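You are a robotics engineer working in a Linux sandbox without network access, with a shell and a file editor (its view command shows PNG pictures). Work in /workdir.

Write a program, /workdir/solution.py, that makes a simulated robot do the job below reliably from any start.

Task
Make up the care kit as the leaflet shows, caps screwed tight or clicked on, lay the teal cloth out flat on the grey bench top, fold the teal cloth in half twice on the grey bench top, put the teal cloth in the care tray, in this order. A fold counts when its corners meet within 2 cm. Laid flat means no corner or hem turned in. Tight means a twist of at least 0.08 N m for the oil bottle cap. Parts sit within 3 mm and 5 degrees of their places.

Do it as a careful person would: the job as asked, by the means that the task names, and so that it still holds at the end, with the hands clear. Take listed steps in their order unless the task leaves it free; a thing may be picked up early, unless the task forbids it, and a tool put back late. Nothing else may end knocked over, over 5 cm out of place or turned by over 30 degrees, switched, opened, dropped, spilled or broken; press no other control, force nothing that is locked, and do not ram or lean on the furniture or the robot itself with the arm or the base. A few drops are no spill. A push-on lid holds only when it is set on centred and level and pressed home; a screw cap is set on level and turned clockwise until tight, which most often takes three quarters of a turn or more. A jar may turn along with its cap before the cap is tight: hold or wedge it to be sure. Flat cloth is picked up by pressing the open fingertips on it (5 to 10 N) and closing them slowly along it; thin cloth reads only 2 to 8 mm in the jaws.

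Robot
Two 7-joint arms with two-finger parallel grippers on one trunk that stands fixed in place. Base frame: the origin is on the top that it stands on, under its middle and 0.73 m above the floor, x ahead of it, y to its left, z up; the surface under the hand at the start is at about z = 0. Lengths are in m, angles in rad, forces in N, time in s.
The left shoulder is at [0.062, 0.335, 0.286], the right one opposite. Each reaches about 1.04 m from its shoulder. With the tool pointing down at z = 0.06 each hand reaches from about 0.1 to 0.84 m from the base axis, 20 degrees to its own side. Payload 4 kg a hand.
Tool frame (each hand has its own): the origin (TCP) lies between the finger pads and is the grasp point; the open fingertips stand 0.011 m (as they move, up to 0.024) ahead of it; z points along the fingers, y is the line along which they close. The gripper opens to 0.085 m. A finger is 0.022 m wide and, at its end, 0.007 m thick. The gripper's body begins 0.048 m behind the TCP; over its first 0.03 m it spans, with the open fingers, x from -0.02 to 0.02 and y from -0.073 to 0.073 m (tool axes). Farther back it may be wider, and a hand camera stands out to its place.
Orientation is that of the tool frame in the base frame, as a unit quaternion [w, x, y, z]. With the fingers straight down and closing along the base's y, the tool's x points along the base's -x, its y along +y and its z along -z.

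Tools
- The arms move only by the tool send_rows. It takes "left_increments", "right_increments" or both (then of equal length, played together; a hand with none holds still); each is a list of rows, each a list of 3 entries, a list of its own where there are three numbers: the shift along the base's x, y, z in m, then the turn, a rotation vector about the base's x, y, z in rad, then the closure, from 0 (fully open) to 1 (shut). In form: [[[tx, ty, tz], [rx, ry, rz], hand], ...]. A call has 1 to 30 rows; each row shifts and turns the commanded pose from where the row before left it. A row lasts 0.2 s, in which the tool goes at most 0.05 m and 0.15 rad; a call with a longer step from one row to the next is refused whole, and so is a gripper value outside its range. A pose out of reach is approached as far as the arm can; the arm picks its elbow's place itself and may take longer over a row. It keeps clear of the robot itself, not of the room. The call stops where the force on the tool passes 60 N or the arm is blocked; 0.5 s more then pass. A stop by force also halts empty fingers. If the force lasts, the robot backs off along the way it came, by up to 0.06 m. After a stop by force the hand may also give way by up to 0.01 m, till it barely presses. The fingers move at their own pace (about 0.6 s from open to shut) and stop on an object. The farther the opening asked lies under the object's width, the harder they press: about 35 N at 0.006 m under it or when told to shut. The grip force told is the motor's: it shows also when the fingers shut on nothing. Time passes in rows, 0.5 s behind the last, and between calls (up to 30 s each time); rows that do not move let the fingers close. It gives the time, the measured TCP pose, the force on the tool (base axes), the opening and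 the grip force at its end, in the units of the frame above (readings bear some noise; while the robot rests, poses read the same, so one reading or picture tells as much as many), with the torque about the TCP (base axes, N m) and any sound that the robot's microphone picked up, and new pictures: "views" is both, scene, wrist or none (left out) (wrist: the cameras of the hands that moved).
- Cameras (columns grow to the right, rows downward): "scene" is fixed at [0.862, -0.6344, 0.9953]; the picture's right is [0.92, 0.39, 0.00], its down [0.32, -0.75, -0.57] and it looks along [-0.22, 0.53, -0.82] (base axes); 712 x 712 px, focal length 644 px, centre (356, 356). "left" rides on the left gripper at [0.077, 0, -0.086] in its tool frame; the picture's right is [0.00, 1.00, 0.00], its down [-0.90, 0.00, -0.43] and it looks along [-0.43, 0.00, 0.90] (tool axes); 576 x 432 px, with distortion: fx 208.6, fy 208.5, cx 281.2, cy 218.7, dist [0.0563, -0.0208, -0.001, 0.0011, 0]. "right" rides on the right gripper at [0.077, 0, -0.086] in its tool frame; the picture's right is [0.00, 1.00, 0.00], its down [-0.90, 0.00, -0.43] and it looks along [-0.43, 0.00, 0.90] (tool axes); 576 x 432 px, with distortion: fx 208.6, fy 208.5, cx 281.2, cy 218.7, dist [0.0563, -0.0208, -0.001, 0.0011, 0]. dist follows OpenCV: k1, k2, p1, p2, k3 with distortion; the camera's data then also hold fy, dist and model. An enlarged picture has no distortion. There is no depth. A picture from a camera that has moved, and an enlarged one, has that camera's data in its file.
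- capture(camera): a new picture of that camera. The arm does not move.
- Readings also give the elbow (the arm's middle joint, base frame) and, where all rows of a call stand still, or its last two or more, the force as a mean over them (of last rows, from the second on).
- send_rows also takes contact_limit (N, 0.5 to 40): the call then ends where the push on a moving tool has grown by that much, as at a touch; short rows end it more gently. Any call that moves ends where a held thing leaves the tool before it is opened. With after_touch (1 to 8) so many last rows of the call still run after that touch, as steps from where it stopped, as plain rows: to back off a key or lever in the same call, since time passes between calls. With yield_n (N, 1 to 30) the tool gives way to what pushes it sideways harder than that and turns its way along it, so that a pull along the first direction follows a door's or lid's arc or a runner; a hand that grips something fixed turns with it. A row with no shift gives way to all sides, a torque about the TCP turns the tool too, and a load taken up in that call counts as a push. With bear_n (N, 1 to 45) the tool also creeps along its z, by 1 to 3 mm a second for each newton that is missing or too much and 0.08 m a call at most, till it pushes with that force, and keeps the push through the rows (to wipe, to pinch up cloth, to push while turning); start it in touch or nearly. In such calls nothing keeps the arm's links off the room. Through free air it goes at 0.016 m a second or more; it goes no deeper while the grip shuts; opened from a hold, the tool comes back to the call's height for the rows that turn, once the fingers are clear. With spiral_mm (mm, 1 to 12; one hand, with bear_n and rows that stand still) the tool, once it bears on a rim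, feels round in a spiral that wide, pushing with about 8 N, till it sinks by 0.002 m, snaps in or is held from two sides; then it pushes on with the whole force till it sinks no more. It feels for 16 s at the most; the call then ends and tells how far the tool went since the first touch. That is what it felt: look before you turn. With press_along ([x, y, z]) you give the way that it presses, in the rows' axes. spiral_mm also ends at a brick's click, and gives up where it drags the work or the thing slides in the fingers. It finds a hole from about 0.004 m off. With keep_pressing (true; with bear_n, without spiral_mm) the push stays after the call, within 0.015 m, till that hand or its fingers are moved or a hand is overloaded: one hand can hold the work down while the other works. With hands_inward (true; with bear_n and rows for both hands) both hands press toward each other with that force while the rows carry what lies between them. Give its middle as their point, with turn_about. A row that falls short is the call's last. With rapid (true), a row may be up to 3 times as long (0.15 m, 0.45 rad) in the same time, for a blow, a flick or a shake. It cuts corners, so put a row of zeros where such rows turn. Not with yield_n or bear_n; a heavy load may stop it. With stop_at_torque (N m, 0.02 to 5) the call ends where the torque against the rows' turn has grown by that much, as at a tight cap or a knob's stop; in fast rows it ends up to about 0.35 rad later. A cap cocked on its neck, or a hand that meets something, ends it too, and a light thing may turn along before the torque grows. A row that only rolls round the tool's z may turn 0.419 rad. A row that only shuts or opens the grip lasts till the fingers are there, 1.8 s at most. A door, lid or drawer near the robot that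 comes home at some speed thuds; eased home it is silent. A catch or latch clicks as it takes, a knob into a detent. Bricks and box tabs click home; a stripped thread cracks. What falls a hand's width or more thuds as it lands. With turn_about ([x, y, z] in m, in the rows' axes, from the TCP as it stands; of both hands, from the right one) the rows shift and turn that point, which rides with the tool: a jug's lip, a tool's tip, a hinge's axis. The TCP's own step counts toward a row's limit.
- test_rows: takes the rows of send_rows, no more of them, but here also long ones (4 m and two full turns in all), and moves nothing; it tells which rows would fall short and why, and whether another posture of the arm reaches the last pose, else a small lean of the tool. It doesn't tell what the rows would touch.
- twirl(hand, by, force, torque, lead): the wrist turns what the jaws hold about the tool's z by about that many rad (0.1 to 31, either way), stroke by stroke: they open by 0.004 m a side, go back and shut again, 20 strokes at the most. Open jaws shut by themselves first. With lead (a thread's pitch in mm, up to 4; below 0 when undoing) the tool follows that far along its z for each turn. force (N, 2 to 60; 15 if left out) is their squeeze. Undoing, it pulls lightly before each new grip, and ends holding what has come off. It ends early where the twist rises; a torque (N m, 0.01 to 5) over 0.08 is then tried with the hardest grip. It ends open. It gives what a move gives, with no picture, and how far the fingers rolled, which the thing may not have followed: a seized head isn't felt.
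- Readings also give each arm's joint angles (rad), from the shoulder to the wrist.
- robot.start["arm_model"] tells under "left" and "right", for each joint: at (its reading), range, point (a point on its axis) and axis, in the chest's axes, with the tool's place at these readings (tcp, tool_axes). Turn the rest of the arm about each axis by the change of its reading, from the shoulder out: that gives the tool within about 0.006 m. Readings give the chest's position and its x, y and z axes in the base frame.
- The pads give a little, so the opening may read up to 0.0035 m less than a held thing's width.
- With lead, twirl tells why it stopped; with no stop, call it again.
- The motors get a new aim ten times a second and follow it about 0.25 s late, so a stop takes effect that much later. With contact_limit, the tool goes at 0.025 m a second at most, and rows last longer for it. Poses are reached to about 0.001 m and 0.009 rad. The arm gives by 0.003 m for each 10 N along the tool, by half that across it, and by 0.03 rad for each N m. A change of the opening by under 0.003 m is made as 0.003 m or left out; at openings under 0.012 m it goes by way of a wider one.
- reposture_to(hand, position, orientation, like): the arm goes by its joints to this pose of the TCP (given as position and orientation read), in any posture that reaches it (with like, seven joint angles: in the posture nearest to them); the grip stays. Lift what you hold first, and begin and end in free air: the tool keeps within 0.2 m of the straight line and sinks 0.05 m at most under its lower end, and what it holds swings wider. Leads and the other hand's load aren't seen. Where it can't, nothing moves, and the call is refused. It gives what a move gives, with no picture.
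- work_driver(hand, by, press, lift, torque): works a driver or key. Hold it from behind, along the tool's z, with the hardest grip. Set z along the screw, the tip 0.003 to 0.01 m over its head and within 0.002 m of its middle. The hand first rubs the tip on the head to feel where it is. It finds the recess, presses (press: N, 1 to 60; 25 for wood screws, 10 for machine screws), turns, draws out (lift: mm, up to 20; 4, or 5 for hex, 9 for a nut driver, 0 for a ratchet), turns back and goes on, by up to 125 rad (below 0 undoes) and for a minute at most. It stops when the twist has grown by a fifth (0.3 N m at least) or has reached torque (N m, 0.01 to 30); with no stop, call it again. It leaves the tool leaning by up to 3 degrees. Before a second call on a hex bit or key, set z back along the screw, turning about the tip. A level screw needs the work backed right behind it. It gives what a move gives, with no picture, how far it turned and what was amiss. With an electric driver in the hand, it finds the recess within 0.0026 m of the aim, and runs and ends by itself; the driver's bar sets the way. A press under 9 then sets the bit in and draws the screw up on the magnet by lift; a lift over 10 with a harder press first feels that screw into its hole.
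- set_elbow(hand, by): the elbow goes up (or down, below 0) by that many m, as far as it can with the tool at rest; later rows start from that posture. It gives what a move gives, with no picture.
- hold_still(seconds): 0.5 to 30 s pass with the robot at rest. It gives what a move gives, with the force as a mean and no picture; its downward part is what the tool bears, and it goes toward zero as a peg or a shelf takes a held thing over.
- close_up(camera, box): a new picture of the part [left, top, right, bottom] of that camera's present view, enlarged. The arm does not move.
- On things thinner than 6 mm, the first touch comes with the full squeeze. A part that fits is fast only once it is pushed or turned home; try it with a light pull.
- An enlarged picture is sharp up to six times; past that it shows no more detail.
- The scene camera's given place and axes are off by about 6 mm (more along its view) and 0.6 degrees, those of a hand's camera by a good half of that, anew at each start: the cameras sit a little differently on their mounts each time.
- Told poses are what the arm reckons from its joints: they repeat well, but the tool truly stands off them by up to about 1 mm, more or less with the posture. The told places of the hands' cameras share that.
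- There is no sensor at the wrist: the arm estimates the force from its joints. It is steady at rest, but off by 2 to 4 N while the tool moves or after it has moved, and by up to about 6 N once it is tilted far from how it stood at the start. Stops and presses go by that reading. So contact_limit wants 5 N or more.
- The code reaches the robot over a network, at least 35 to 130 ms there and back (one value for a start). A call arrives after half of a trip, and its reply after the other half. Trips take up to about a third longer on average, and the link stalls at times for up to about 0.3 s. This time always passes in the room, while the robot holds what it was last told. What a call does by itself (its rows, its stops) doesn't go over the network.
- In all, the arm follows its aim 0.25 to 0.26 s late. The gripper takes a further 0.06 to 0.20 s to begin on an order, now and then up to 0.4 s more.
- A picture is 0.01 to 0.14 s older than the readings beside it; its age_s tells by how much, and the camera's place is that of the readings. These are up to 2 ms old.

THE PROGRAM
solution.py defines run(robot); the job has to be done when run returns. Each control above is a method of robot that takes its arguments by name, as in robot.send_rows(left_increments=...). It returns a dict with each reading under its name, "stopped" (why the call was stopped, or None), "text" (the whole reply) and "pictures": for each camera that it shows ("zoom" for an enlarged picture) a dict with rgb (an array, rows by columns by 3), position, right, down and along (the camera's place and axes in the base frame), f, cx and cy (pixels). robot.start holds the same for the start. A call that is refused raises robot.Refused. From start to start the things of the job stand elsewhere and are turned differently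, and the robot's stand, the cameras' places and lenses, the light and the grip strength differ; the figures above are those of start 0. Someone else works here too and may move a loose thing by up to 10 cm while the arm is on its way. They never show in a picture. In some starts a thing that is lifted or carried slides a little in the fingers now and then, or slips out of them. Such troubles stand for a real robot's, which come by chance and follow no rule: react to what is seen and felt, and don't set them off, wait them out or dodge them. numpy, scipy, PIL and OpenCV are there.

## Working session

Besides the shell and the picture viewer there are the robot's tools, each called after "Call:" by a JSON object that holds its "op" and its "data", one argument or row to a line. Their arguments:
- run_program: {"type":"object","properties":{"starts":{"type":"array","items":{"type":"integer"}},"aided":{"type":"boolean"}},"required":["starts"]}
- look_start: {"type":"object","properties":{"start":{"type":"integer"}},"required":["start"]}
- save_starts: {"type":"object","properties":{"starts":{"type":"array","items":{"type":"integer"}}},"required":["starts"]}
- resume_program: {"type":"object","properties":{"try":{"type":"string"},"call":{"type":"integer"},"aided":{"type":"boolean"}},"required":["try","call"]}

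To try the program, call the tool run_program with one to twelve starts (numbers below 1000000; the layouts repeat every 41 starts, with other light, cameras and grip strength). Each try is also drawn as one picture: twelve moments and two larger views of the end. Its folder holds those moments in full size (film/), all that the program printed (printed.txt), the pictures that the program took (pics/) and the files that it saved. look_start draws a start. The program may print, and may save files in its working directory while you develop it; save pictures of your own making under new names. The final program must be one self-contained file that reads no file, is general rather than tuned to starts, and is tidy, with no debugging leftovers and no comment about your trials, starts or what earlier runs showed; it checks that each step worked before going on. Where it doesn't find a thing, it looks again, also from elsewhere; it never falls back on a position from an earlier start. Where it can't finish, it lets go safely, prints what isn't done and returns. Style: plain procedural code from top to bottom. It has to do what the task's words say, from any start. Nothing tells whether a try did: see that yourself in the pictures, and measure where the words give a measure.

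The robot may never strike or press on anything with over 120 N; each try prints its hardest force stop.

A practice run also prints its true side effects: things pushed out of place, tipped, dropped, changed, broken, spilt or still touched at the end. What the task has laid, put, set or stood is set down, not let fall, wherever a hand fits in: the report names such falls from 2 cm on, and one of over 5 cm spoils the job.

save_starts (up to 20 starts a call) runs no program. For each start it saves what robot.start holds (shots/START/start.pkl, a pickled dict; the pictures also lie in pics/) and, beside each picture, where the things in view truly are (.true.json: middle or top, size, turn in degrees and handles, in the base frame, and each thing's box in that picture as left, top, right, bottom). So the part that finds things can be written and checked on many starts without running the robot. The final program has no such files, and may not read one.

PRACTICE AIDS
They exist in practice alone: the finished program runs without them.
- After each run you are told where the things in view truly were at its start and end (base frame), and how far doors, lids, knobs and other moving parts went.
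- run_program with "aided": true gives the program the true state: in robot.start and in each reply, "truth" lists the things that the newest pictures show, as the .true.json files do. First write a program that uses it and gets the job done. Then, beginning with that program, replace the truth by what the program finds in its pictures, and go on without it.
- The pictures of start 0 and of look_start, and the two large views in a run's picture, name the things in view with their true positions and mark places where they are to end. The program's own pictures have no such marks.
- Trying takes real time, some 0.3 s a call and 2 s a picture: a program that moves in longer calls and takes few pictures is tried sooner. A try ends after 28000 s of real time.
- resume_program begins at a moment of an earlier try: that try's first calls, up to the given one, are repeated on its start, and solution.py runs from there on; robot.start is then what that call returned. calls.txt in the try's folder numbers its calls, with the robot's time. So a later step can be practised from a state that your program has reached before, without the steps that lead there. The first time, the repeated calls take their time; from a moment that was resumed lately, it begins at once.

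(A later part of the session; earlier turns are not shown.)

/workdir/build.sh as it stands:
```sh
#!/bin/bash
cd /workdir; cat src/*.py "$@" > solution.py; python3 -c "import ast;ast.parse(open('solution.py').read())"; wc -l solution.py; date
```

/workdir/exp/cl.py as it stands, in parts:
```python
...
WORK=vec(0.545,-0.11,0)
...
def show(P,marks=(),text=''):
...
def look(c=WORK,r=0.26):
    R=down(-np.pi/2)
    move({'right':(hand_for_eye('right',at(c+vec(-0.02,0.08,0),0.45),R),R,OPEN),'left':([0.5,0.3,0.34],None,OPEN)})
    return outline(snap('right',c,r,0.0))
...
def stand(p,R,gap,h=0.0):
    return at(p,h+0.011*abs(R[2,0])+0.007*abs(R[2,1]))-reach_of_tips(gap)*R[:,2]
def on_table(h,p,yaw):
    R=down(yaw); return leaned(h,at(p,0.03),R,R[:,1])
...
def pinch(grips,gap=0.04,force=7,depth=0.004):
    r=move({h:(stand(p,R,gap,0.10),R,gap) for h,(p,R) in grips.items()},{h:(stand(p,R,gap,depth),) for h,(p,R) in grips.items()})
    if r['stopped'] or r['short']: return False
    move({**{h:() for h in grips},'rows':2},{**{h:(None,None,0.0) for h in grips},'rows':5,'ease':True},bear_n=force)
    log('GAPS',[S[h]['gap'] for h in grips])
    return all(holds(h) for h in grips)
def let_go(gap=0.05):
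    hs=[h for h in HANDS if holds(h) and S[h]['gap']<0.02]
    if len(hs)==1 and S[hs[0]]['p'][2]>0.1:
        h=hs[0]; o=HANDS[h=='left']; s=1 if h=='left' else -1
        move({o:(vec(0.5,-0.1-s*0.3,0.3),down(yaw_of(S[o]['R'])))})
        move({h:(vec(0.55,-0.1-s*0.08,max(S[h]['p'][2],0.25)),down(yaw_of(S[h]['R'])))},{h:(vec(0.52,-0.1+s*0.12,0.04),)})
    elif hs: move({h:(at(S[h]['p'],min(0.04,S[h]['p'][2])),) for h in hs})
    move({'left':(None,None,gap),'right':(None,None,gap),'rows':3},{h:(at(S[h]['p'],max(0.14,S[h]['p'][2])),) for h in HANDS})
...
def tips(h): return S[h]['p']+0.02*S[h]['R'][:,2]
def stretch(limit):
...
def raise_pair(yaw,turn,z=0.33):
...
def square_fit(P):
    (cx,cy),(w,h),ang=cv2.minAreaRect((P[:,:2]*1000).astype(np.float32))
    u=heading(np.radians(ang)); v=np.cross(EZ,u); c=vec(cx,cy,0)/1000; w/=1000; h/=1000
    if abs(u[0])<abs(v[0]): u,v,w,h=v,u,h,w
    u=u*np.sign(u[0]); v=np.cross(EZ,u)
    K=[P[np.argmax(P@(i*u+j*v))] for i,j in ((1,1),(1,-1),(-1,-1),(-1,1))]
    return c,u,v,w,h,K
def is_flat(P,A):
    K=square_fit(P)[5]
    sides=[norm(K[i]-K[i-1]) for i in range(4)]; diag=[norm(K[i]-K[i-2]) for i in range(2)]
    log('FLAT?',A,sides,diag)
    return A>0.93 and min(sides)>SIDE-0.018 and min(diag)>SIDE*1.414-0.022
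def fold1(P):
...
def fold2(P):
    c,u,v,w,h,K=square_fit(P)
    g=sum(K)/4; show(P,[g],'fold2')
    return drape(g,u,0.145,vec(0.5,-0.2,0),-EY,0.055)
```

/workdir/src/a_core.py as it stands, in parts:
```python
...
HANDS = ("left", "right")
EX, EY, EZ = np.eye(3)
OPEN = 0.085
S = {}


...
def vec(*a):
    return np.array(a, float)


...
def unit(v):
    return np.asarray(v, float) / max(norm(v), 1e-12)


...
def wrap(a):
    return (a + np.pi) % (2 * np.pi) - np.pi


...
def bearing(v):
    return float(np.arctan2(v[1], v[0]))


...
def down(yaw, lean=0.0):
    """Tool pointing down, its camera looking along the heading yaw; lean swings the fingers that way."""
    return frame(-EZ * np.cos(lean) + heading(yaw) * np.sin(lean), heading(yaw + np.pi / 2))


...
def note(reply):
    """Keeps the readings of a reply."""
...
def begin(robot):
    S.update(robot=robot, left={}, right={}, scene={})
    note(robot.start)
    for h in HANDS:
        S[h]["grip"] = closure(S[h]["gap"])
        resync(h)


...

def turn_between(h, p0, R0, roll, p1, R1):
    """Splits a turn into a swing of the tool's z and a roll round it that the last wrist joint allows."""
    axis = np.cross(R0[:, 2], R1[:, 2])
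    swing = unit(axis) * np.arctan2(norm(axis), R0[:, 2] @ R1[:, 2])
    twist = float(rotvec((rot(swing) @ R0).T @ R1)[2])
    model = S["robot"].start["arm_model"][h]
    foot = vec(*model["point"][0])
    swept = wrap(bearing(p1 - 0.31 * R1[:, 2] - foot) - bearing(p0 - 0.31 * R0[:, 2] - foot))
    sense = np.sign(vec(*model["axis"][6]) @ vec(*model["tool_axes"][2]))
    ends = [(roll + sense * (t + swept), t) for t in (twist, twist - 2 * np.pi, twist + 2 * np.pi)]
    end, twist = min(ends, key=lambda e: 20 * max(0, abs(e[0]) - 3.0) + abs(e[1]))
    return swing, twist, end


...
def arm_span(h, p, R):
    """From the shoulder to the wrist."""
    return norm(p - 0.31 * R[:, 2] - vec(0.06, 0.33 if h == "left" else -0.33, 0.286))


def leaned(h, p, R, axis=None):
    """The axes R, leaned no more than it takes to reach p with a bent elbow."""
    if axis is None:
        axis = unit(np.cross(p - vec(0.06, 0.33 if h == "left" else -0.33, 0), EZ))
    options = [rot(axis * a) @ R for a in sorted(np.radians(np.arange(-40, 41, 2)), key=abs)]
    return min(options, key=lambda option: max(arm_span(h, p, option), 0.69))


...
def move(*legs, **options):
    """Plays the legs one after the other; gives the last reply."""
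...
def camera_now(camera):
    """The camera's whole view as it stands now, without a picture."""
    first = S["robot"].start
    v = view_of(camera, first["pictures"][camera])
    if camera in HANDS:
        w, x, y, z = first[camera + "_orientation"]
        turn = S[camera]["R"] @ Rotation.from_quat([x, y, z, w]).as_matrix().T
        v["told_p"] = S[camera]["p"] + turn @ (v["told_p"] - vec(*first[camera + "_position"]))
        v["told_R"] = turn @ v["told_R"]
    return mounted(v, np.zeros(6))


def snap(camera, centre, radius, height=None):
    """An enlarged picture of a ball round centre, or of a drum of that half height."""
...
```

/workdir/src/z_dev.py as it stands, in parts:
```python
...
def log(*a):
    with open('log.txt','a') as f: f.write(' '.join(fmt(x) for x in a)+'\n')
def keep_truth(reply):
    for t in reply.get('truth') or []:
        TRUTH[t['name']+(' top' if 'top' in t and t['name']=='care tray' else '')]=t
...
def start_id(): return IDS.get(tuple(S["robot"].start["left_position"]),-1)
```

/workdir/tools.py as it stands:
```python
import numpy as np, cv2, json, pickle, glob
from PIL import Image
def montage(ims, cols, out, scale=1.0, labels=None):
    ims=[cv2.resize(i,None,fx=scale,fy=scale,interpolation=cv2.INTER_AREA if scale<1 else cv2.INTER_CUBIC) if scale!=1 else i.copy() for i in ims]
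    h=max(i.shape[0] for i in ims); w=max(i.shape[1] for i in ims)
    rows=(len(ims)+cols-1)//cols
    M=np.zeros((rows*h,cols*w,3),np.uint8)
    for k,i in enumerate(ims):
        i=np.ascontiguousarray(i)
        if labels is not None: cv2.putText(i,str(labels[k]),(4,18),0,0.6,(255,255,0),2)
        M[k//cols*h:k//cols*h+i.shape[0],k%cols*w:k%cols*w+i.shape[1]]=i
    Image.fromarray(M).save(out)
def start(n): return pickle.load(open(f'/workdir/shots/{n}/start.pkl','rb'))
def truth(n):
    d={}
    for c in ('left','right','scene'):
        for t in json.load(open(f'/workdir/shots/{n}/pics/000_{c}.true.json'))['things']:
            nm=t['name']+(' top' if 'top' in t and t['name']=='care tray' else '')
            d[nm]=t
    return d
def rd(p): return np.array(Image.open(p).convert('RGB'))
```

View /workdir/start0/pics/000_scene.png

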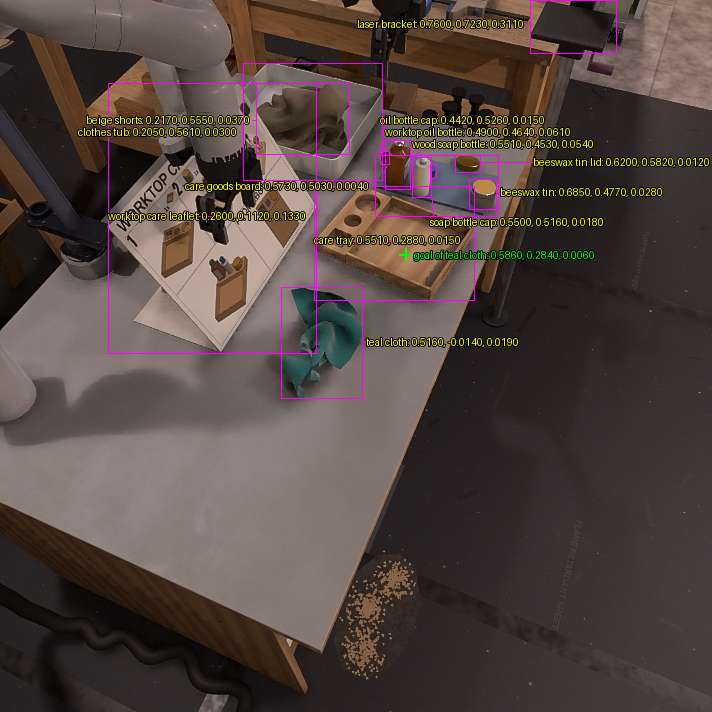

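```bash
cd /workdir; ls runs; ls runs/008_start9; cat runs/008_start9/calls.txt | head -100; cat runs/008_start9/printed.txt; cat start0/pics/000_scene.true.json 2>/dev/null | head -50; python3 -c "
from tools import *
for k,t in truth(0).items(): print(k,t)"
```

```text
003_start4
004_start0
005_start1
005_start16
005_start4
005_start8
006_start0
006_start11
006_start14
006_start2
006_start7
006_start9
007_start0
007_start11
007_start14
007_start2
007_start7
007_start9
008_start0
008_start11
008_start14
008_start2
008_start7
008_start9
calls.txt
d001_plan.png
d002_plan.png
d005_plan.png
d008_plan.png
d011_plan.png
d014_plan.png
d017_plan.png
d020_plan.png
film
film.png
log.txt
pics
printed.txt
solution.py
v001.pkl
v001.png
v002.pkl
v002.png
v003.pkl
v003.png
v004.pkl
v004.png
v005.pkl
v005.png
v006.pkl
v006.png
v007.pkl
v007.png
v008.pkl
v008.png
v009.pkl
v009.png
v010.pkl
v010.png
v011.pkl
v011.png
v012.pkl
v012.png
v013.pkl
v013.png
v014.pkl
v014.png
v015.pkl
v015.png
v016.pkl
v016.png
v017.pkl
v017.png
v018.pkl
v018.png
v019.pkl
v019.png
v020.pkl
v020.png
1 0.1 s test_rows
2 0.2 s test_rows
3 2.4 s send_rows
4 5.9 s send_rows
5 6.0 s close_up
6 9.0 s send_rows
7 11.6 s send_rows
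8 14.6 s send_rows
9 16.8 s send_rows
10 22.3 s send_rows
11 22.4 s close_up
12 25.7 s send_rows
13 28.7 s send_rows
14 31.9 s send_rows
15 34.0 s send_rows
16 34.1 s close_up
17 35.0 s send_rows
18 38.0 s send_rows
19 42.8 s send_rows
20 42.9 s close_up
21 44.4 s send_rows
22 46.3 s send_rows
23 49.5 s send_rows
24 49.6 s close_up
25 56.6 s send_rows
26 59.6 s send_rows
27 62.3 s send_rows
28 63.8 s send_rows
29 63.9 s close_up
30 64.9 s send_rows
31 68.2 s send_rows
32 73.0 s send_rows
33 73.1 s close_up
34 75.0 s send_rows
35 76.3 s send_rows
36 81.4 s send_rows
37 81.4 s close_up
38 87.8 s send_rows
39 95.7 s send_rows
40 99.0 s send_rows
41 100.3 s send_rows
42 100.4 s close_up
43 101.4 s send_rows
44 104.8 s send_rows
45 109.8 s send_rows
46 109.9 s close_up
47 111.3 s send_rows
48 112.5 s send_rows
49 117.5 s send_rows
50 117.6 s close_up
51 123.9 s send_rows
52 127.5 s send_rows
53 130.2 s send_rows
54 131.4 s send_rows
55 131.4 s close_up
56 132.3 s send_rows
57 135.6 s send_rows
58 140.5 s send_rows
59 140.6 s close_up
60 142.0 s send_rows
61 143.9 s send_rows
62 148.9 s send_rows
63 149.0 s close_up
64 154.8 s send_rows
65 158.4 s send_rows
66 161.8 s send_rows
67 163.0 s send_rows
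68 163.1 s close_up
69 164.1 s send_rows
70 168.1 s send_rows
71 172.9 s send_rows
72 173.0 s close_up
73 174.5 s send_rows
74 176.4 s send_rows
75 181.6 s send_rows
76 181.7 s close_up
77 187.9 s send_rows
78 191.5 s send_rows
79 194.2 s send_rows
80 195.4 s send_rows
81 195.5 s close_up
82 196.5 s send_rows
83 199.8 s send_rows
84 204.6 s send_rows
85 204.7 s close_up
86 206.1 s send_rows
87 208.1 s send_rows
88 213.1 s send_rows
89 213.2 s close_up
care tray {'name': 'care tray', 'centre': [0.551, 0.288, 0.015], 'size': [0.198, 0.27, 0.03], 'yaw': 82.0, 'tilt': 0, 'foot_top_z': [0.0, 0.03], 'box': [314, 186, 474, 300]}
beeswax tin {'name': 'beeswax tin', 'centre': [0.685, 0.477, 0.028], 'size': [0.054, 0.054, 0.04], 'yaw': -174.0, 'tilt': 0, 'foot_top_z': [0.008, 0.048], 'box': [469, 179, 496, 209]}
wood soap bottle {'name': 'wood soap bottle', 'centre': [0.551, 0.453, 0.054], 'size': [0.036, 0.036, 0.092], 'yaw': 161.0, 'tilt': 0, 'foot_top_z': [0.008, 0.1], 'box': [412, 157, 431, 197]}
worktop oil bottle {'name': 'worktop oil bottle', 'centre': [0.49, 0.464, 0.061], 'size': [0.042, 0.042, 0.105], 'yaw': 92.0, 'tilt': 0, 'foot_top_z': [0.008, 0.113], 'box': [385, 140, 410, 189]}
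oil bottle cap {'name': 'oil bottle cap', 'centre': [0.442, 0.526, 0.015], 'size': [0.029, 0.029, 0.017], 'yaw': -42.0, 'tilt': 30, 'foot_top_z': [-0.003, 0.032], 'box': [380, 151, 389, 164]}
soap bottle cap {'name': 'soap bottle cap', 'centre': [0.55, 0.516, 0.018], 'size': [0.026, 0.026, 0.019], 'yaw': 160.0, 'tilt': 0, 'foot_top_z': [0.008, 0.027], 'box': [430, 164, 436, 178]}
beeswax tin lid {'name': 'beeswax tin lid', 'centre': [0.62, 0.582, 0.012], 'size': [0.055, 0.055, 0.013], 'yaw': 62.0, 'tilt': 12, 'foot_top_z': [-0.002, 0.026], 'box': [455, 155, 480, 172]}
teal cloth {'name': 'teal cloth', 'centre': [0.516, -0.014, 0.019], 'corners': [[0.412, 0.083, 0.011], [0.532, -0.131, 0.01], [0.54, -0.124, 0.001], [0.549, 0.08, 0.024]], 'top_z': 0.058, 'own_corners': [[0.54, -0.124, 0.001], [0.534, -0.014, 0.001], [0.412, 0.083, 0.011], [0.575, -0.045, 0.001]], 'lies_open': 0.24, 'box': [281, 287, 362, 398]}
grey bench top {'name': 'grey bench top', 'top': [0.34, 0.113, 0.0], 'size': [1.185, 0.78], 'yaw': 90.0}
care tray top {'name': 'care tray', 'top': [0.586, 0.284, 0.006], 'size': [0.186, 0.188], 'yaw': 82.0}
worktop care leaflet {'name': 'worktop care leaflet', 'centre': [0.26, 0.112, 0.133], 'size': [0.42, 0.193, 0.265], 'yaw': 90.0, 'tilt': 0, 'foot_top_z': [0.0, 0.265], 'box': [108, 83, 316, 353]}
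care goods board {'name': 'care goods board', 'centre': [0.573, 0.503, 0.004], 'size': [0.13, 0.25, 0.008], 'yaw': 92.0, 'tilt': 0, 'foot_top_z': [0.0, 0.008], 'box': [375, 155, 498, 216]}
beige shorts {'name': 'beige shorts', 'centre': [0.217, 0.555, 0.037], 'corners': [[0.08, 0.606, 0.01], [0.156, 0.434, 0.013], [0.336, 0.518, 0.005], [0.192, 0.688, 0.005]], 'top_z': 0.126, 'own_corners': [[0.226, 0.606, 0.005], [0.107, 0.599, 0.005], [0.094, 0.49, 0.009], [0.244, 0.465, 0.007]], 'lies_open': 0.19, 'neck': [0.139, 0.536, 0.005], 'box': [256, 83, 349, 154]}
laser bracket {'name': 'laser bracket', 'centre': [0.76, 0.723, 0.311], 'moves': 'slides', 'axis': [0.0, 0.0, 1.0], 'now': -0.0, 'shut_open': [0.0, 0.16], 'box': [530, 0, 616, 53]}
clothes tub {'name': 'clothes tub', 'centre': [0.205, 0.561, 0.03], 'size': [0.32, 0.29, 0.06], 'yaw': -180.0, 'tilt': 0, 'foot_top_z': [0.0, 0.06], 'box': [243, 63, 382, 180]}
```

```bash
cd /workdir; python3 -c "
from tools import *
ims=[rd('runs/008_start9/v%03d.png'%k) for k in (9,10,11,12,13,14)]
ims=[cv2.resize(i,(576,435)) if i.shape[0]==712 else i for i in ims]
montage(ims,3,'tmp/m.png',0.9)"; grep -n "TRUTH\|FLAT\|GAPS\|STRETCH" runs/008_start9/log.txt | cut -c1-260
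```

```text
6:FLAT? 0.2092 (0.0789 0.2507 0.0072 0.2432) (0.2543 0.2418)
7:TRUTH ((0.533 -0.102 0.001) (0.51 0.001 0.001) (0.423 0.113 0.001) (0.561 -0.009 0.024)) 0.21 0.066
10:GAPS (0.0019)
14:TRUTH ((0.562 -0.053 0.001) (0.443 -0.168 0.001) (0.52 -0.329 0.01) (0.459 -0.163 0.005)) 0.46 0.021
17:GAPS (0.0016)
20:STRETCH 0.3041 [1.2, -1.6, 0.9] [-0.8, 5.0, 2.1]
30:FLAT? 0.5882 (0.1049 0.3091 0.2209 0.2729) (0.2854 0.3673)
32:TRUTH ((0.602 0.08 0.001) (0.472 -0.162 0.003) (0.659 -0.231 0.022) (0.546 -0.073 0.003)) 0.58 0.029
35:GAPS (0.0019 0.0019)
38:STRETCH 0.259 [-0.3, -1.8, 0.6] [-0.5, 3.3, 1.7]
48:FLAT? 0.9347 (0.2876 0.2853 0.263 0.2919) (0.3872 0.4098)
50:TRUTH ((0.377 0.033 0.001) (0.383 -0.238 0.001) (0.659 -0.273 0.001) (0.667 0.016 0.005)) 0.9 0.018
53:GAPS (0.0019 0.0019)
56:STRETCH 0.2621 [-0.7, -1.2, 0.5] [0.8, 3.7, 1.1]
66:FLAT? 0.8693 (0.2656 0.2848 0.2391 0.2995) (0.3821 0.3893)
68:TRUTH ((0.449 0.04 0.001) (0.454 -0.252 0.001) (0.662 -0.26 0.001) (0.702 0.023 0.001)) 0.85 0.019
71:GAPS (0.0019 0.0019)
74:STRETCH 0.2693 [-0.7, -1.5, 1.7] [-0.4, 3.7, 2.1]
84:FLAT? 0.8482 (0.2473 0.2909 0.231 0.2935) (0.3698 0.3849)
86:TRUTH ((0.42 0.044 0.001) (0.461 -0.246 0.001) (0.635 -0.274 0.002) (0.657 0.019 0.005)) 0.82 0.025
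89:GAPS (0.0019 0.0019)
92:STRETCH 0.2599 [0.1, -1.6, 0.8] [-0.1, 4.4, 4.3]
102:FLAT? 0.887 (0.2628 0.2991 0.241 0.2932) (0.3794 0.3976)
104:TRUTH ((0.417 0.04 0.001) (0.447 -0.251 0.001) (0.685 -0.252 0.001) (0.68 0.014 0.001)) 0.87 0.023
107:GAPS (0.0019 0.0019)
110:STRETCH 0.2632 [-0.2, -1.8, -0.2] [-0.4, 2.8, 3.4]
120:TRUTH ((0.401 0.03 0.001) (0.424 -0.248 0.001) (0.652 -0.276 0.005) (0.615 -0.004 0.001)) 0.85 0.023
121:FLAT? 0.8831 (0.2275 0.2927 0.245 0.2989) (0.3604 0.3956)
```

View /workdir/tmp/m.png

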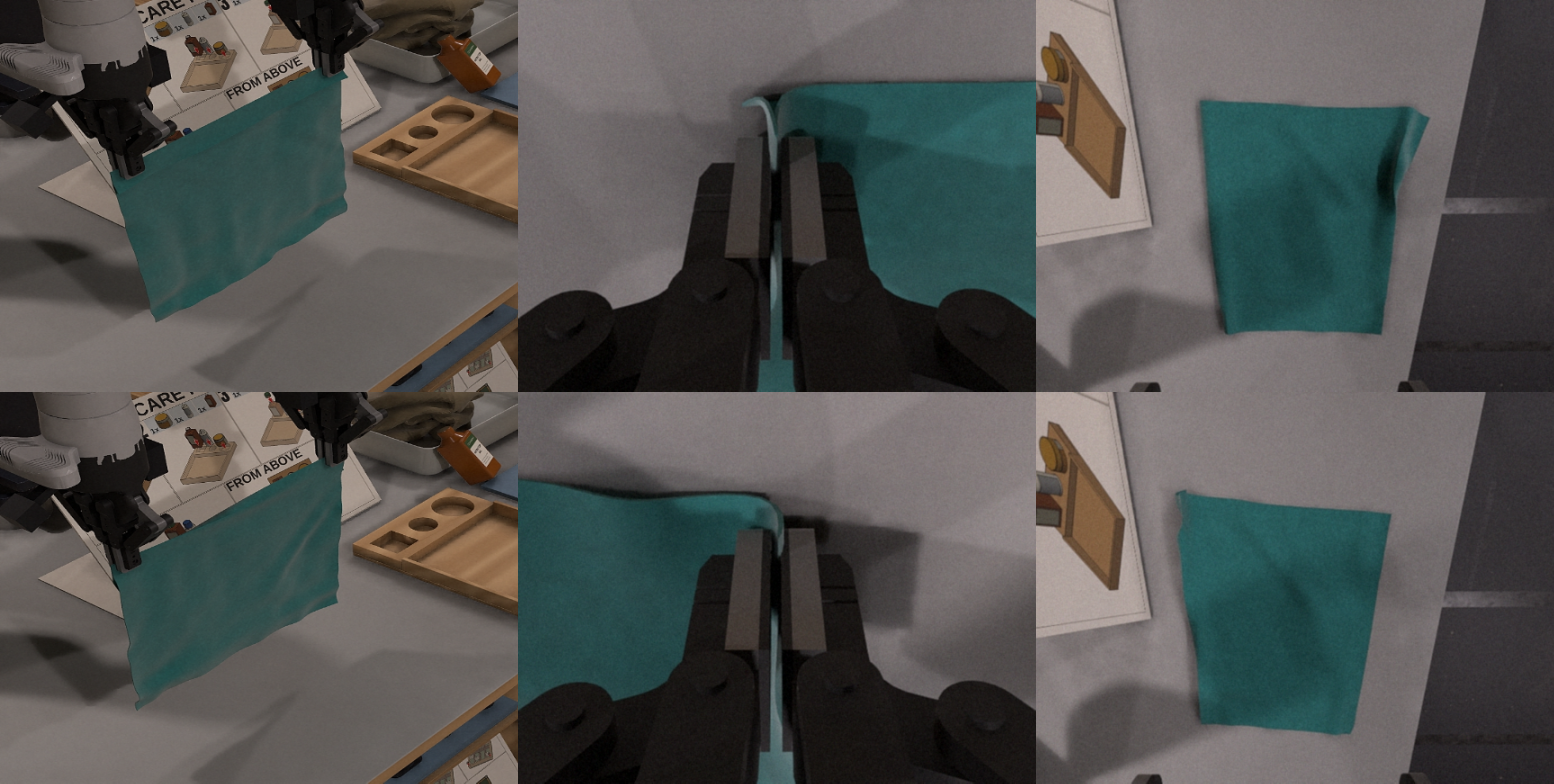

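```bash
cd /workdir; python3 -c "
from tools import *
for n in (0,1,3,18):
    s=start(n)
    for h in ('left','right'):
        m=s['arm_model'][h]
        print(n,h,np.round(m['point'],3).tolist(),np.dot(m['axis'][6],m['tool_axes'][2]).round(2))
print(m['range']); print(s.keys())
"; cat runs/008_start9/printed.txt | head
```

```text
0 left [[0.06, 0.33, -0.128], [0.062, 0.335, 0.0], [0.135, 0.31, 0.196], [0.209, 0.274, 0.39], [0.386, 0.377, 0.354], [0.475, 0.432, 0.336], [0.475, 0.432, 0.169]] 1.0
0 right [[0.06, -0.33, -0.128], [0.064, -0.334, 0.0], [0.126, -0.28, 0.194], [0.179, -0.218, 0.388], [0.308, -0.071, 0.317], [0.377, 0.002, 0.281], [0.377, 0.002, 0.114]] -1.0
1 left [[0.06, 0.33, -0.128], [0.06, 0.335, 0.0], [0.093, 0.345, 0.208], [0.131, 0.343, 0.415], [0.305, 0.455, 0.388], [0.391, 0.514, 0.374], [0.392, 0.514, 0.207]] 1.0
1 right [[0.06, -0.33, -0.128], [0.064, -0.334, 0.0], [0.117, -0.283, 0.197], [0.161, -0.224, 0.395], [0.302, -0.076, 0.357], [0.376, -0.002, 0.338], [0.376, -0.002, 0.17]] -1.0
3 left [[0.06, 0.33, -0.128], [0.065, 0.328, 0.0], [0.112, 0.452, 0.164], [0.151, 0.573, 0.332], [0.312, 0.44, 0.337], [0.395, 0.374, 0.337], [0.395, 0.374, 0.17]] 1.0
3 right [[0.06, -0.33, -0.128], [0.064, -0.334, 0.0], [0.12, -0.285, 0.197], [0.167, -0.227, 0.394], [0.304, -0.074, 0.36], [0.376, 0.002, 0.344], [0.376, 0.002, 0.176]] -1.0
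18 left [[0.06, 0.33, -0.128], [0.056, 0.333, 0.0], [0.11, 0.409, 0.189], [0.174, 0.478, 0.377], [0.233, 0.665, 0.307], [0.26, 0.761, 0.271], [0.26, 0.761, 0.104]] 1.0
18 right [[0.06, -0.33, -0.128], [0.062, -0.335, 0.0], [0.158, -0.303, 0.185], [0.247, -0.261, 0.371], [0.385, -0.121, 0.301], [0.457, -0.052, 0.265], [0.457, -0.052, 0.098]] -1.0
[[-3.05433, 3.05433], [-2.19911, 2.19911], [-3.05433, 3.05433], [0.03491, 2.53073], [-3.05433, 3.05433], [-2.04204, 2.04204], [-3.05433, 3.05433]]
dict_keys(['stopped', 'text', 'clock', 'left_position', 'left_orientation', 'left_contact_force', 'left_moment', 'left_finger_gap', 'left_grip_force', 'left_joint angles', 'left_elbow', 'right_position', 'right_orientation', 'right_contact_force', 'right_moment', 'right_finger_gap', 'right_grip_force', 'right_joint angles', 'right_elbow', 'chest position', 'chest axes', 'pictures', 'arm_model'])
```

```bash
cd /workdir; python3 - <<'E'
import re
s=open('src/a_core.py').read()
s=s.replace('''OPEN = 0.085
''','''OPEN = 0.085
SIDE_OF = {"left": 1, "right": -1}
''')
s=s.replace('''    model = S["robot"].start["arm_model"][h]
    foot = vec(*model["point"][0])
    swept = wrap(bearing(p1 - 0.31 * R1[:, 2] - foot) - bearing(p0 - 0.31 * R0[:, 2] - foot))
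    sense = np.sign(vec(*model["axis"][6]) @ vec(*model["tool_axes"][2]))
    ends = [(roll + sense * (t + swept), t)''','''    swept = wrap(bearing(p1 - 0.31 * R1[:, 2] - shoulder(h)) - bearing(p0 - 0.31 * R0[:, 2] - shoulder(h)))
    ends = [(roll + SIDE_OF[h] * (t + swept), t)''')
s=s.replace('''def turn_between(''','''def shoulder(h):
    return vec(0.06, 0.33 * SIDE_OF[h], 0.286)


def turn_between(''')
s=s.replace('vec(0.06, 0.33 if h == "left" else -0.33, 0.286))','shoulder(h))').replace('p - vec(0.06, 0.33 if h == "left" else -0.33, 0), EZ','p - shoulder(h), EZ')
s=s.replace('first = S["robot"].start','first = S["first"]').replace('S.update(robot=robot, left','S.update(robot=robot, first=robot.start, left')
open('src/a_core.py','w').write(s)
d=open('src/z_dev.py').read()
d+='''
def dev_begin(robot):
    begin(robot); keep_truth(robot.start); S['sid']=start_id()
    if not all(c in (robot.start.get('pictures') or {}) for c in ('left','right','scene')):
        pics={}
        for c in ('left','right','scene'):
            r=note(robot.capture(camera=c)); pics[c]=r['pictures'][c]; keep_truth(r)
        S['first']=dict(r,pictures=pics)
    for h in HANDS:
        if S[h]['gap']<0.012: S[h]['grip']=1.0
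'''
open('src/z_dev.py','w').write(d)
E
cat > exp/c4.py <<'E'
def drag(h,g,yaw,ways,force=5,gap=OPEN):
    R=on_table(h,g,yaw)
    r=move({h:(stand(g,R,gap,0.08),R,gap)},{h:(stand(g,R,gap,0.004),)})
    if r['stopped'] or r['short']: return False
    legs=[{'rows':3,h:()}]; p=S[h]['aim']
    for w in ways: p=p+w; legs.append({h:(p,),'speed':0.1})
    move(*legs,bear_n=force)
    move({h:(S[h]['p']+0.1*EZ,)})
    return True
def run(robot):
    dev_begin(robot); log(list(robot.start.keys()))
    P,A=look(); is_flat(P,A)
    c,u,v,w,h,K=square_fit(P)
    g=(K[1]+K[2])/2+0.025*v; show(P,[g],'A%.2f'%A)
    drag('right',g,bearing(v),[-0.15*v])
    P,A=look(c=vec(0.52,-0.2,0)); is_flat(P,A)
    c,u,v,w,h,K=square_fit(P)
    g=(K[2]+K[3])/2+0.025*u; show(P,[g],'A%.2f'%A)
    drag('right',g,bearing(u),[-0.09*u])
    P,A=look(c=vec(0.5,-0.2,0)); is_flat(P,A)
    c,u,v,w,h,K=square_fit(P)
    g=(K[0]+K[3])/2-0.025*v+0.05*u; show(P,[g],'A%.2f'%A)
    drag('right',g,bearing(v),[0.1*v+0.09*u])
    P,A=look(); is_flat(P,A)
    if not fold1(P): return
    P,A=look()
    if not fold2(P): return
    P,A=look(); show(P,[],'A%.2f'%A)
E
./build.sh exp/cl.py exp/c4.py
```

```text
575 solution.py
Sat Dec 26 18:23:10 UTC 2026
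```

Call:
{"op": "resume_program", "data": {
  "try": "008_start9",
  "call": 50,
  "aided": true
}}

```text
start 9: the program crashed; ended at 119 s after 4 calls; force stops 0; side effects: none; picture: runs/009_start9/film.png
truly, at the start (base frame, m): care tray middle [0.555, 0.289, 0.015], turned 91.0 degrees; beeswax tin middle [0.591, 0.459, 0.028], turned 144.0 degrees; wood soap bottle middle [0.654, 0.535, 0.054], turned -179.0 degrees; worktop oil bottle middle [0.4, 0.446, 0.055], turned 111.0 degrees; oil bottle cap middle [0.515, 0.481, 0.017], turned -146.0 degrees; soap bottle cap middle [0.56, 0.538, 0.018], turned 90.0 degrees; beeswax tin lid middle [0.575, 0.616, 0.007], turned -131.0 degrees; teal cloth middle [0.511, 0.011, 0.019], its own corners [[0.533, -0.102, 0.001], [0.51, 0.001, 0.001], [0.423, 0.113, 0.001], [0.561, -0.009, 0.024]], 21% lying open; grey bench top top [0.34, 0.113, 0.0], turned 90.0 degrees; care tray top [0.59, 0.29, 0.006], turned 91.0 degrees; worktop care leaflet middle [0.26, 0.112, 0.133], turned 90.0 degrees; beige shorts middle [0.217, 0.555, 0.037], its own corners (two of the hem, then the upper outer ends) [[0.226, 0.606, 0.005], [0.106, 0.599, 0.005], [0.093, 0.49, 0.009], [0.243, 0.465, 0.007]], the middle of its top edge [0.138, 0.537, 0.005], 19% lying open; care goods board middle [0.56, 0.5, 0.004], turned 90.0 degrees; clothes tub middle [0.204, 0.561, 0.03], turned 180.0 degrees; laser bracket middle [0.76, 0.723, 0.311], slid to -0.0 (shut 0.0, open 0.16)
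truly, at the end (base frame, m): care tray middle [0.555, 0.289, 0.015], turned 91.0 degrees; beeswax tin middle [0.591, 0.459, 0.028], turned 144.0 degrees; wood soap bottle middle [0.654, 0.535, 0.054], turned -179.0 degrees; worktop oil bottle middle [0.4, 0.446, 0.055], turned 111.0 degrees; oil bottle cap middle [0.515, 0.481, 0.017], turned -146.0 degrees; soap bottle cap middle [0.56, 0.538, 0.018], turned 90.0 degrees; beeswax tin lid middle [0.575, 0.616, 0.007], turned -131.0 degrees; teal cloth middle [0.56, -0.11, 0.002], its own corners [[0.449, 0.04, 0.001], [0.454, -0.252, 0.001], [0.662, -0.26, 0.001], [0.702, 0.023, 0.001]], 85% lying open; grey bench top top [0.34, 0.113, 0.0], turned 90.0 degrees; care tray top [0.59, 0.29, 0.006], turned 91.0 degrees; worktop care leaflet middle [0.26, 0.112, 0.133], turned 90.0 degrees; care goods board middle [0.56, 0.5, 0.004], turned 90.0 degrees
truly, parts that move: laser bracket slides from 0 (shut) to 160 (open) mm: -0 at the start, -0 to -0 on the way, -0 at the end
Traceback (most recent call last):
  File "solution.py", line 559, in run
    P,A=look(); is_flat(P,A)
        ~~~~^^
  File "solution.py", line 361, in look
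    return outline(snap('right',c,r,0.0))
                   ~~~~^^^^^^^^^^^^^^^^^
  File "solution.py", line 244, in snap
    v = camera_now(camera)
  File "solution.py", line 235, in camera_now
    w, x, y, z = first[camera + "_orientation"]
                 ~~~~~^^^^^^^^^^^^^^^^^^^^^^^^^
KeyError: 'right_orientation'
```

```bash
cd /workdir; python3 - <<'E'
d=open('src/z_dev.py').read()
d=d.replace("S['first']=dict(r,pictures=pics)","S['first']=dict(note(robot.hold_still(seconds=0.5)),pictures=pics)")
d=d.replace("    begin(robot); keep_truth(robot.start); S['sid']=start_id()","    if 'left_position' not in robot.start or 'right_position' not in robot.start: robot.start.update(robot.hold_still(seconds=0.5))\n    begin(robot); keep_truth(robot.start); S['sid']=start_id()")
open('src/z_dev.py','w').write(d)
s=open('exp/c4.py').read()
a=s.index("    g=(K[1]+K[2])/2+0.025*v"); b=s.index("    if not fold1")
s=s[:a]+'''    g=(K[2]+K[3])/2+0.025*u; show(P,[g],'A%.2f'%A)
    drag('right',g,bearing(u),[-0.075*u])
    P,A=look(); is_flat(P,A)
'''+s[b:]
open('exp/c4.py','w').write(s)
E
./build.sh exp/cl.py exp/c4.py
```

```text
568 solution.py
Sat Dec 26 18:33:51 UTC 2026
```

Call:
{"op": "resume_program", "data": {
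  "try": "008_start9",
  "call": 50,
  "aided": true
}}

```text
start 9: the program ran to its end; ended at 173 s after 27 calls; force stops 0; side effects: none; picture: runs/010_start9/film.png
truly, at the start (base frame, m): care tray middle [0.555, 0.289, 0.015], turned 91.0 degrees; beeswax tin middle [0.591, 0.459, 0.028], turned 144.0 degrees; wood soap bottle middle [0.654, 0.535, 0.054], turned -179.0 degrees; worktop oil bottle middle [0.4, 0.446, 0.055], turned 111.0 degrees; oil bottle cap middle [0.515, 0.481, 0.017], turned -146.0 degrees; soap bottle cap middle [0.56, 0.538, 0.018], turned 90.0 degrees; beeswax tin lid middle [0.575, 0.616, 0.007], turned -131.0 degrees; teal cloth middle [0.511, 0.011, 0.019], its own corners [[0.533, -0.102, 0.001], [0.51, 0.001, 0.001], [0.423, 0.113, 0.001], [0.561, -0.009, 0.024]], 21% lying open; grey bench top top [0.34, 0.113, 0.0], turned 90.0 degrees; care tray top [0.59, 0.29, 0.006], turned 91.0 degrees; worktop care leaflet middle [0.26, 0.112, 0.133], turned 90.0 degrees; beige shorts middle [0.217, 0.555, 0.037], its own corners (two of the hem, then the upper outer ends) [[0.226, 0.606, 0.005], [0.106, 0.599, 0.005], [0.093, 0.49, 0.009], [0.243, 0.465, 0.007]], the middle of its top edge [0.138, 0.537, 0.005], 19% lying open; care goods board middle [0.56, 0.5, 0.004], turned 90.0 degrees; clothes tub middle [0.204, 0.561, 0.03], turned 180.0 degrees; laser bracket middle [0.76, 0.723, 0.311], slid to -0.0 (shut 0.0, open 0.16)
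truly, at the end (base frame, m): care tray middle [0.555, 0.289, 0.015], turned 91.0 degrees; beeswax tin middle [0.591, 0.459, 0.028], turned 144.0 degrees; wood soap bottle middle [0.654, 0.535, 0.054], turned -179.0 degrees; worktop oil bottle middle [0.4, 0.446, 0.055], turned 111.0 degrees; oil bottle cap middle [0.515, 0.481, 0.017], turned -146.0 degrees; soap bottle cap middle [0.56, 0.538, 0.018], turned 90.0 degrees; beeswax tin lid middle [0.575, 0.616, 0.007], turned -131.0 degrees; teal cloth middle [0.495, -0.113, 0.012], its own corners [[0.512, 0.024, 0.005], [0.453, -0.16, 0.001], [0.57, -0.087, 0.001], [0.538, -0.06, 0.02]], 28% lying open; grey bench top top [0.34, 0.113, 0.0], turned 90.0 degrees; care tray top [0.59, 0.29, 0.006], turned 91.0 degrees; worktop care leaflet middle [0.26, 0.112, 0.133], turned 90.0 degrees; care goods board middle [0.56, 0.5, 0.004], turned 90.0 degrees
truly, parts that move: laser bracket slides from 0 (shut) to 160 (open) mm: -0 at the start, -0 to -0 on the way, -0 at the end
```

```bash
cd /workdir; cut -c1-330 runs/010*/log.txt; python3 -c "
from tools import *
ims=[rd(f) for f in sorted(glob.glob('runs/010*/v*.png'))]
ims=[cv2.resize(i,(435,435)) if i.shape[0]==712 else i for i in ims]
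montage(ims,3,'tmp/m.png',0.9)"
```

```text
(stopped text clock left_position left_orientation left_contact_force left_moment left_finger_gap left_grip_force left_joint angles left_elbow right_position right_orientation right_contact_force right_moment right_finger_gap right_grip_force right_joint angles right_elbow chest position chest axes 1.72 times; it has an f, cx an
  mv t=119.8 w=8 (l 1 [0.5003, 0.2994, 0.3403] e [0.3, -0.6, 0.3] gap 0.0848 F [-0.7, 1.0, 0.5] q7 -1.539 ) (r 1 [0.5261, -0.1075, 0.364] e [1.1, -0.5, 0.0] gap 0.0851 F [0.8, 1.9, 2.9] q7 1.197 )
  snap 1 right
FLAT? 0.8679 (0.2655 0.2857 0.2398 0.298) (0.3822 0.3893)
TRUTH ((0.449 0.04 0.001) (0.454 -0.252 0.001) (0.662 -0.26 0.001) (0.702 0.023 0.001)) 0.85 0.019
  mv t=124.2 w=19 (r 13 [0.4643, -0.1098, 0.0161] e [1.1, -0.5, 1.1] gap 0.0851 F [1.4, 1.4, 2.1] q7 2.489 )
  mv t=126.2 w=30 (r 7 [0.3889, -0.1075, 0.0131] e [0.6, -0.1, -1.9] gap 0.0851 F [2.0, 2.4, 2.2] q7 2.368 )
  mv t=127.7 w=35 (r 3 [0.3891, -0.1079, 0.1128] e [0.2, -0.4, -0.3] gap 0.0851 F [-0.8, 1.4, 0.9] q7 2.393 )
  mv t=130.5 w=40 (l 11 [0.5003, 0.2995, 0.3403] e [0.3, -0.5, 0.3] gap 0.0848 F [-0.6, 1.0, 0.6] q7 -1.539 ) (r 11 [0.5249, -0.1073, 0.3628] e [-0.1, -0.3, -1.2] gap 0.0851 F [-0.1, 2.7, 1.3] q7 1.197 )
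  snap 2 right
FLAT? 0.9133 (0.2659 0.2941 0.2295 0.2968) (0.387 0.3832)
TRUTH ((0.405 0.036 0.001) (0.402 -0.244 0.001) (0.592 -0.258 0.001) (0.646 0.025 0.004)) 0.89 0.017
  mv t=136.4 w=54 (l 24 [0.5111, 0.0129, 0.0266] e [0.7, -0.4, 0.4] gap 0.04 F [0.8, 1.2, 0.7] q7 -1.941 ) (r 24 [0.4946, -0.2419, 0.0251] e [0.9, -0.9, -1.1] gap 0.0397 F [-0.1, 2.5, 1.7] q7 -1.098 )
  mv t=139.3 w=72 (l 7 [0.5123, 0.0125, 0.0256] e [1.9, -0.8, -0.6] gap 0.0019 F [1.5, 2.2, 6.9] q7 -1.936 ) (r 7 [0.4949, -0.2419, 0.0254] e [1.2, -0.9, -0.8] gap 0.0019 F [-0.9, 1.8, 6.6] q7 -1.087 )
GAPS (0.0019 0.0019)
  mv t=141.6 w=89 (l 8 [0.5982, 0.0183, 0.1815] e [-1.8, 0.9, -3.5] gap 0.0019 F [0.3, 1.1, -0.1] q7 -1.977 ) (r 8 [0.6001, -0.2374, 0.1827] e [0.1, 0.0, -2.3] gap 0.0019 F [-0.8, 0.9, 2.0] q7 -1.314 )
  snap 3 scene
  mv t=146.3 w=128 (l 12 [0.431, 0.0171, 0.0303] e [0.6, -0.3, 0.7] gap 0.0019 F [1.5, 1.1, 0.9] q7 -2.412 ) (r 12 [0.4302, -0.2371, 0.0273] e [-0.2, 0.3, -2.3] gap 0.0019 F [0.9, 1.8, 1.2] q7 -1.122 )
  mv t=148.1 w=140 (l 8 [0.4159, 0.0167, 0.0447] e [14.9, -0.4, -105.6] gap 0.02 F [1.2, 0.3, -0.5] q7 -2.421 OFF) (r 8 [0.4243, -0.2371, 0.033] e [24.1, 0.0, -114.3] gap 0.02 F [-1.3, 3.9, 1.1] q7 -0.949 OFF)
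  mv t=153.8 w=151 (l 22 [0.4923, 0.2746, 0.3133] e [-7.7, -25.4, -26.7] gap 0.0851 F [0.5, 0.5, -0.8] q7 -1.887 OFF) (r 22 [0.5124, -0.1219, 0.3247] e [-12.6, -14.9, -39.3] gap 0.0851 F [-0.3, 0.9, 0.0] q7 3.065 OFF)
  snap 4 right
TRUTH ((0.589 0.032 0.007) (0.569 -0.261 0.001) (0.573 -0.251 0.002) (0.559 0.042 0.004)) 0.52 0.015
  mv t=156.9 w=158 (r 11 [0.503, -0.1092, 0.0227] e [-0.0, 1.4, -1.1] gap 0.0552 F [0.7, 1.8, 3.1] q7 1.707 )
  mv t=161.0 w=181 (r 7 [0.5041, -0.1088, 0.0261] e [1.1, 1.8, 2.3] gap 0.0104 F [-0.8, 1.6, 6.1] q7 1.71 )
GAPS (0.0104)
  mv t=164.0 w=198 (r 12 [0.4992, -0.0412, 0.1974] e [-0.8, -1.2, -2.6] gap 0.0104 F [-0.1, 1.2, 1.3] q7 1.784 )
  snap 5 scene
  mv t=167.1 w=223 (r 12 [0.5, -0.2093, 0.0335] e [0.0, 0.3, -0.1] gap 0.0104 F [0.3, 1.5, 2.4] q7 2.108 )
  mv t=170.1 w=233 (r 8 [0.5002, -0.239, 0.1524] e [0.2, 0.3, -1.1] gap 0.0285 F [-0.9, -1.0, 4.3] q7 2.161 )
  mv t=172.8 w=239 (l 12 [0.4977, 0.2958, 0.3348] e [-2.3, -4.2, -5.2] gap 0.0851 F [-0.3, 1.0, 0.5] q7 -1.817 ) (r 12 [0.5187, -0.1374, 0.3125] e [-6.3, -30.4, -51.5] gap 0.0851 F [1.4, 0.7, 1.7] q7 3.06 OFF)
  snap 6 right
TRUTH ((0.512 0.024 0.005) (0.453 -0.16 0.001) (0.57 -0.087 0.001) (0.538 -0.06 0.02)) 0.28 0.039
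```

View /workdir/tmp/m.png

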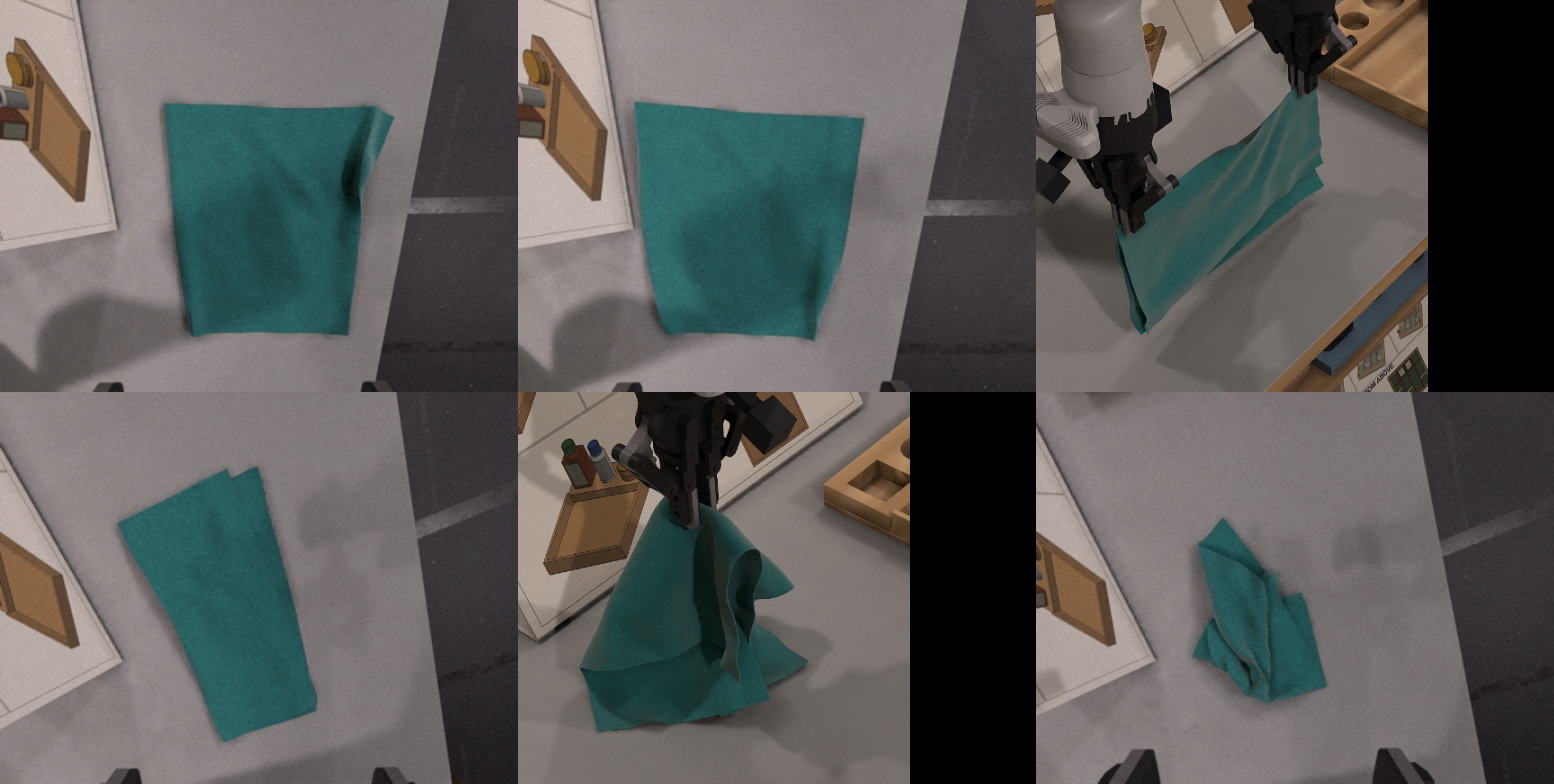

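```bash
cd /workdir
cat > exp/c5.py <<'E'
def hands_at(x,z,span,yaw,y=WORK[1],gap=None,off=0.0):
    d={}
    for h,s in SIDE_OF.items():
        p=vec(x,y+s*span/2,z); R=down(yaw[h])
        R=leaned(h,p,R,None if z>0.06 else R[:,1])
        d[h]=(p-0.02*R[:,2],R,gap)
    return d
def variant(a,b,way,style):
    ang,ins_side,ins_hem,gap,press,spread=style
    u=unit(a-b); w=-way*np.cross(u,EZ)
    turn=wrap(bearing(u)-np.pi/2)
    g={'left':a-ins_side*u+ins_hem*w,'right':b+ins_side*u+ins_hem*w}
    out={h:vec(way*np.sin(ang),s*np.cos(ang),0) for h,s in SIDE_OF.items()}
    yaw={h:-np.pi+wrap(2*(bearing(out[h])-np.pi/2))/2 for h in HANDS}
    if not pinch({h:(g[h],on_table(h,g[h],yaw[h]+turn)) for h in HANDS},gap): return False
    snap('right',tips('right'),0.04)
    if not raise_pair(yaw,turn): return False
    span=stretch(0.33)-0.012
    snap('scene',vec(0.56,-0.11,0.2),0.25)
    def X(s): return (0.395+s if way>0 else 0.69-s)
    r=move(hands_at(X(0.0),0.31,span,yaw),{'rows':2},dict(hands_at(X(0.03),0.25,span,yaw),speed=0.18),dict(hands_at(X(0.21),0.07,span,yaw),speed=0.18),dict(hands_at(X(0.275),0.02,span,yaw),speed=0.15),dict(hands_at(X(0.285),0.007 if press else 0.01,span,yaw),speed=0.05))
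    if r['stopped'] or r['short']: return False
    snap('scene',vec(X(0.28),-0.11,0.02),0.16)
    o={'bear_n':press} if press else {}
    move({'left':(),'right':(),'rows':2},{**{h:(S[h]['p']+out[h]*spread,None,gap) for h in HANDS},'rows':4,'ease':True},**o)
    move({h:(S[h]['p']+vec(0,0,0.1),) for h in HANDS})
    return True
def run(robot):
    dev_begin(robot)
    way=-1
    for style in [(0,0.026,0.008,0.04,5,0.024),(np.pi/4,0.021,0.021,0.04,5,0.024),(0,0.016,0.008,0.04,0,0.02),(np.pi/4,0.015,0.015,0.04,0,0.02),(np.pi/2-0.01,0.008,0.008,0.04,0,0.0)]:
        P,A=look(); is_flat(P,A); show(P,[],'A%.2f'%A)
        K=square_fit(P)[5]; log('STYLE',style)
        a,b=(K[3],K[2]) if way<0 else (K[0],K[1])
        if variant(a,b,way,style): way=-way
        else: let_go()
    P,A=look(); is_flat(P,A); show(P,[],'A%.2f'%A)
E
./build.sh exp/cl.py exp/c5.py
cat > vs.py <<'E'
import sys
from tools import *
fs=sorted(glob.glob('runs/%s*/v*.png'%sys.argv[1]))
if len(sys.argv)>4: fs=[f for f in fs if int(f[-7:-4]) in eval(sys.argv[4])]
ims=[rd(f) for f in fs]
ims=[cv2.resize(i,(435,435)) if i.shape[0]==712 else i for i in ims]
ims=[np.clip(i*(110/max(np.median(i),40))**0.7,0,255).astype(np.uint8) for i in ims]
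montage(ims,int(sys.argv[2]),'tmp/m.png',float(sys.argv[3]),[f[-7:-4] for f in fs])
E
```

```text
585 solution.py
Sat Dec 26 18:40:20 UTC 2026
```

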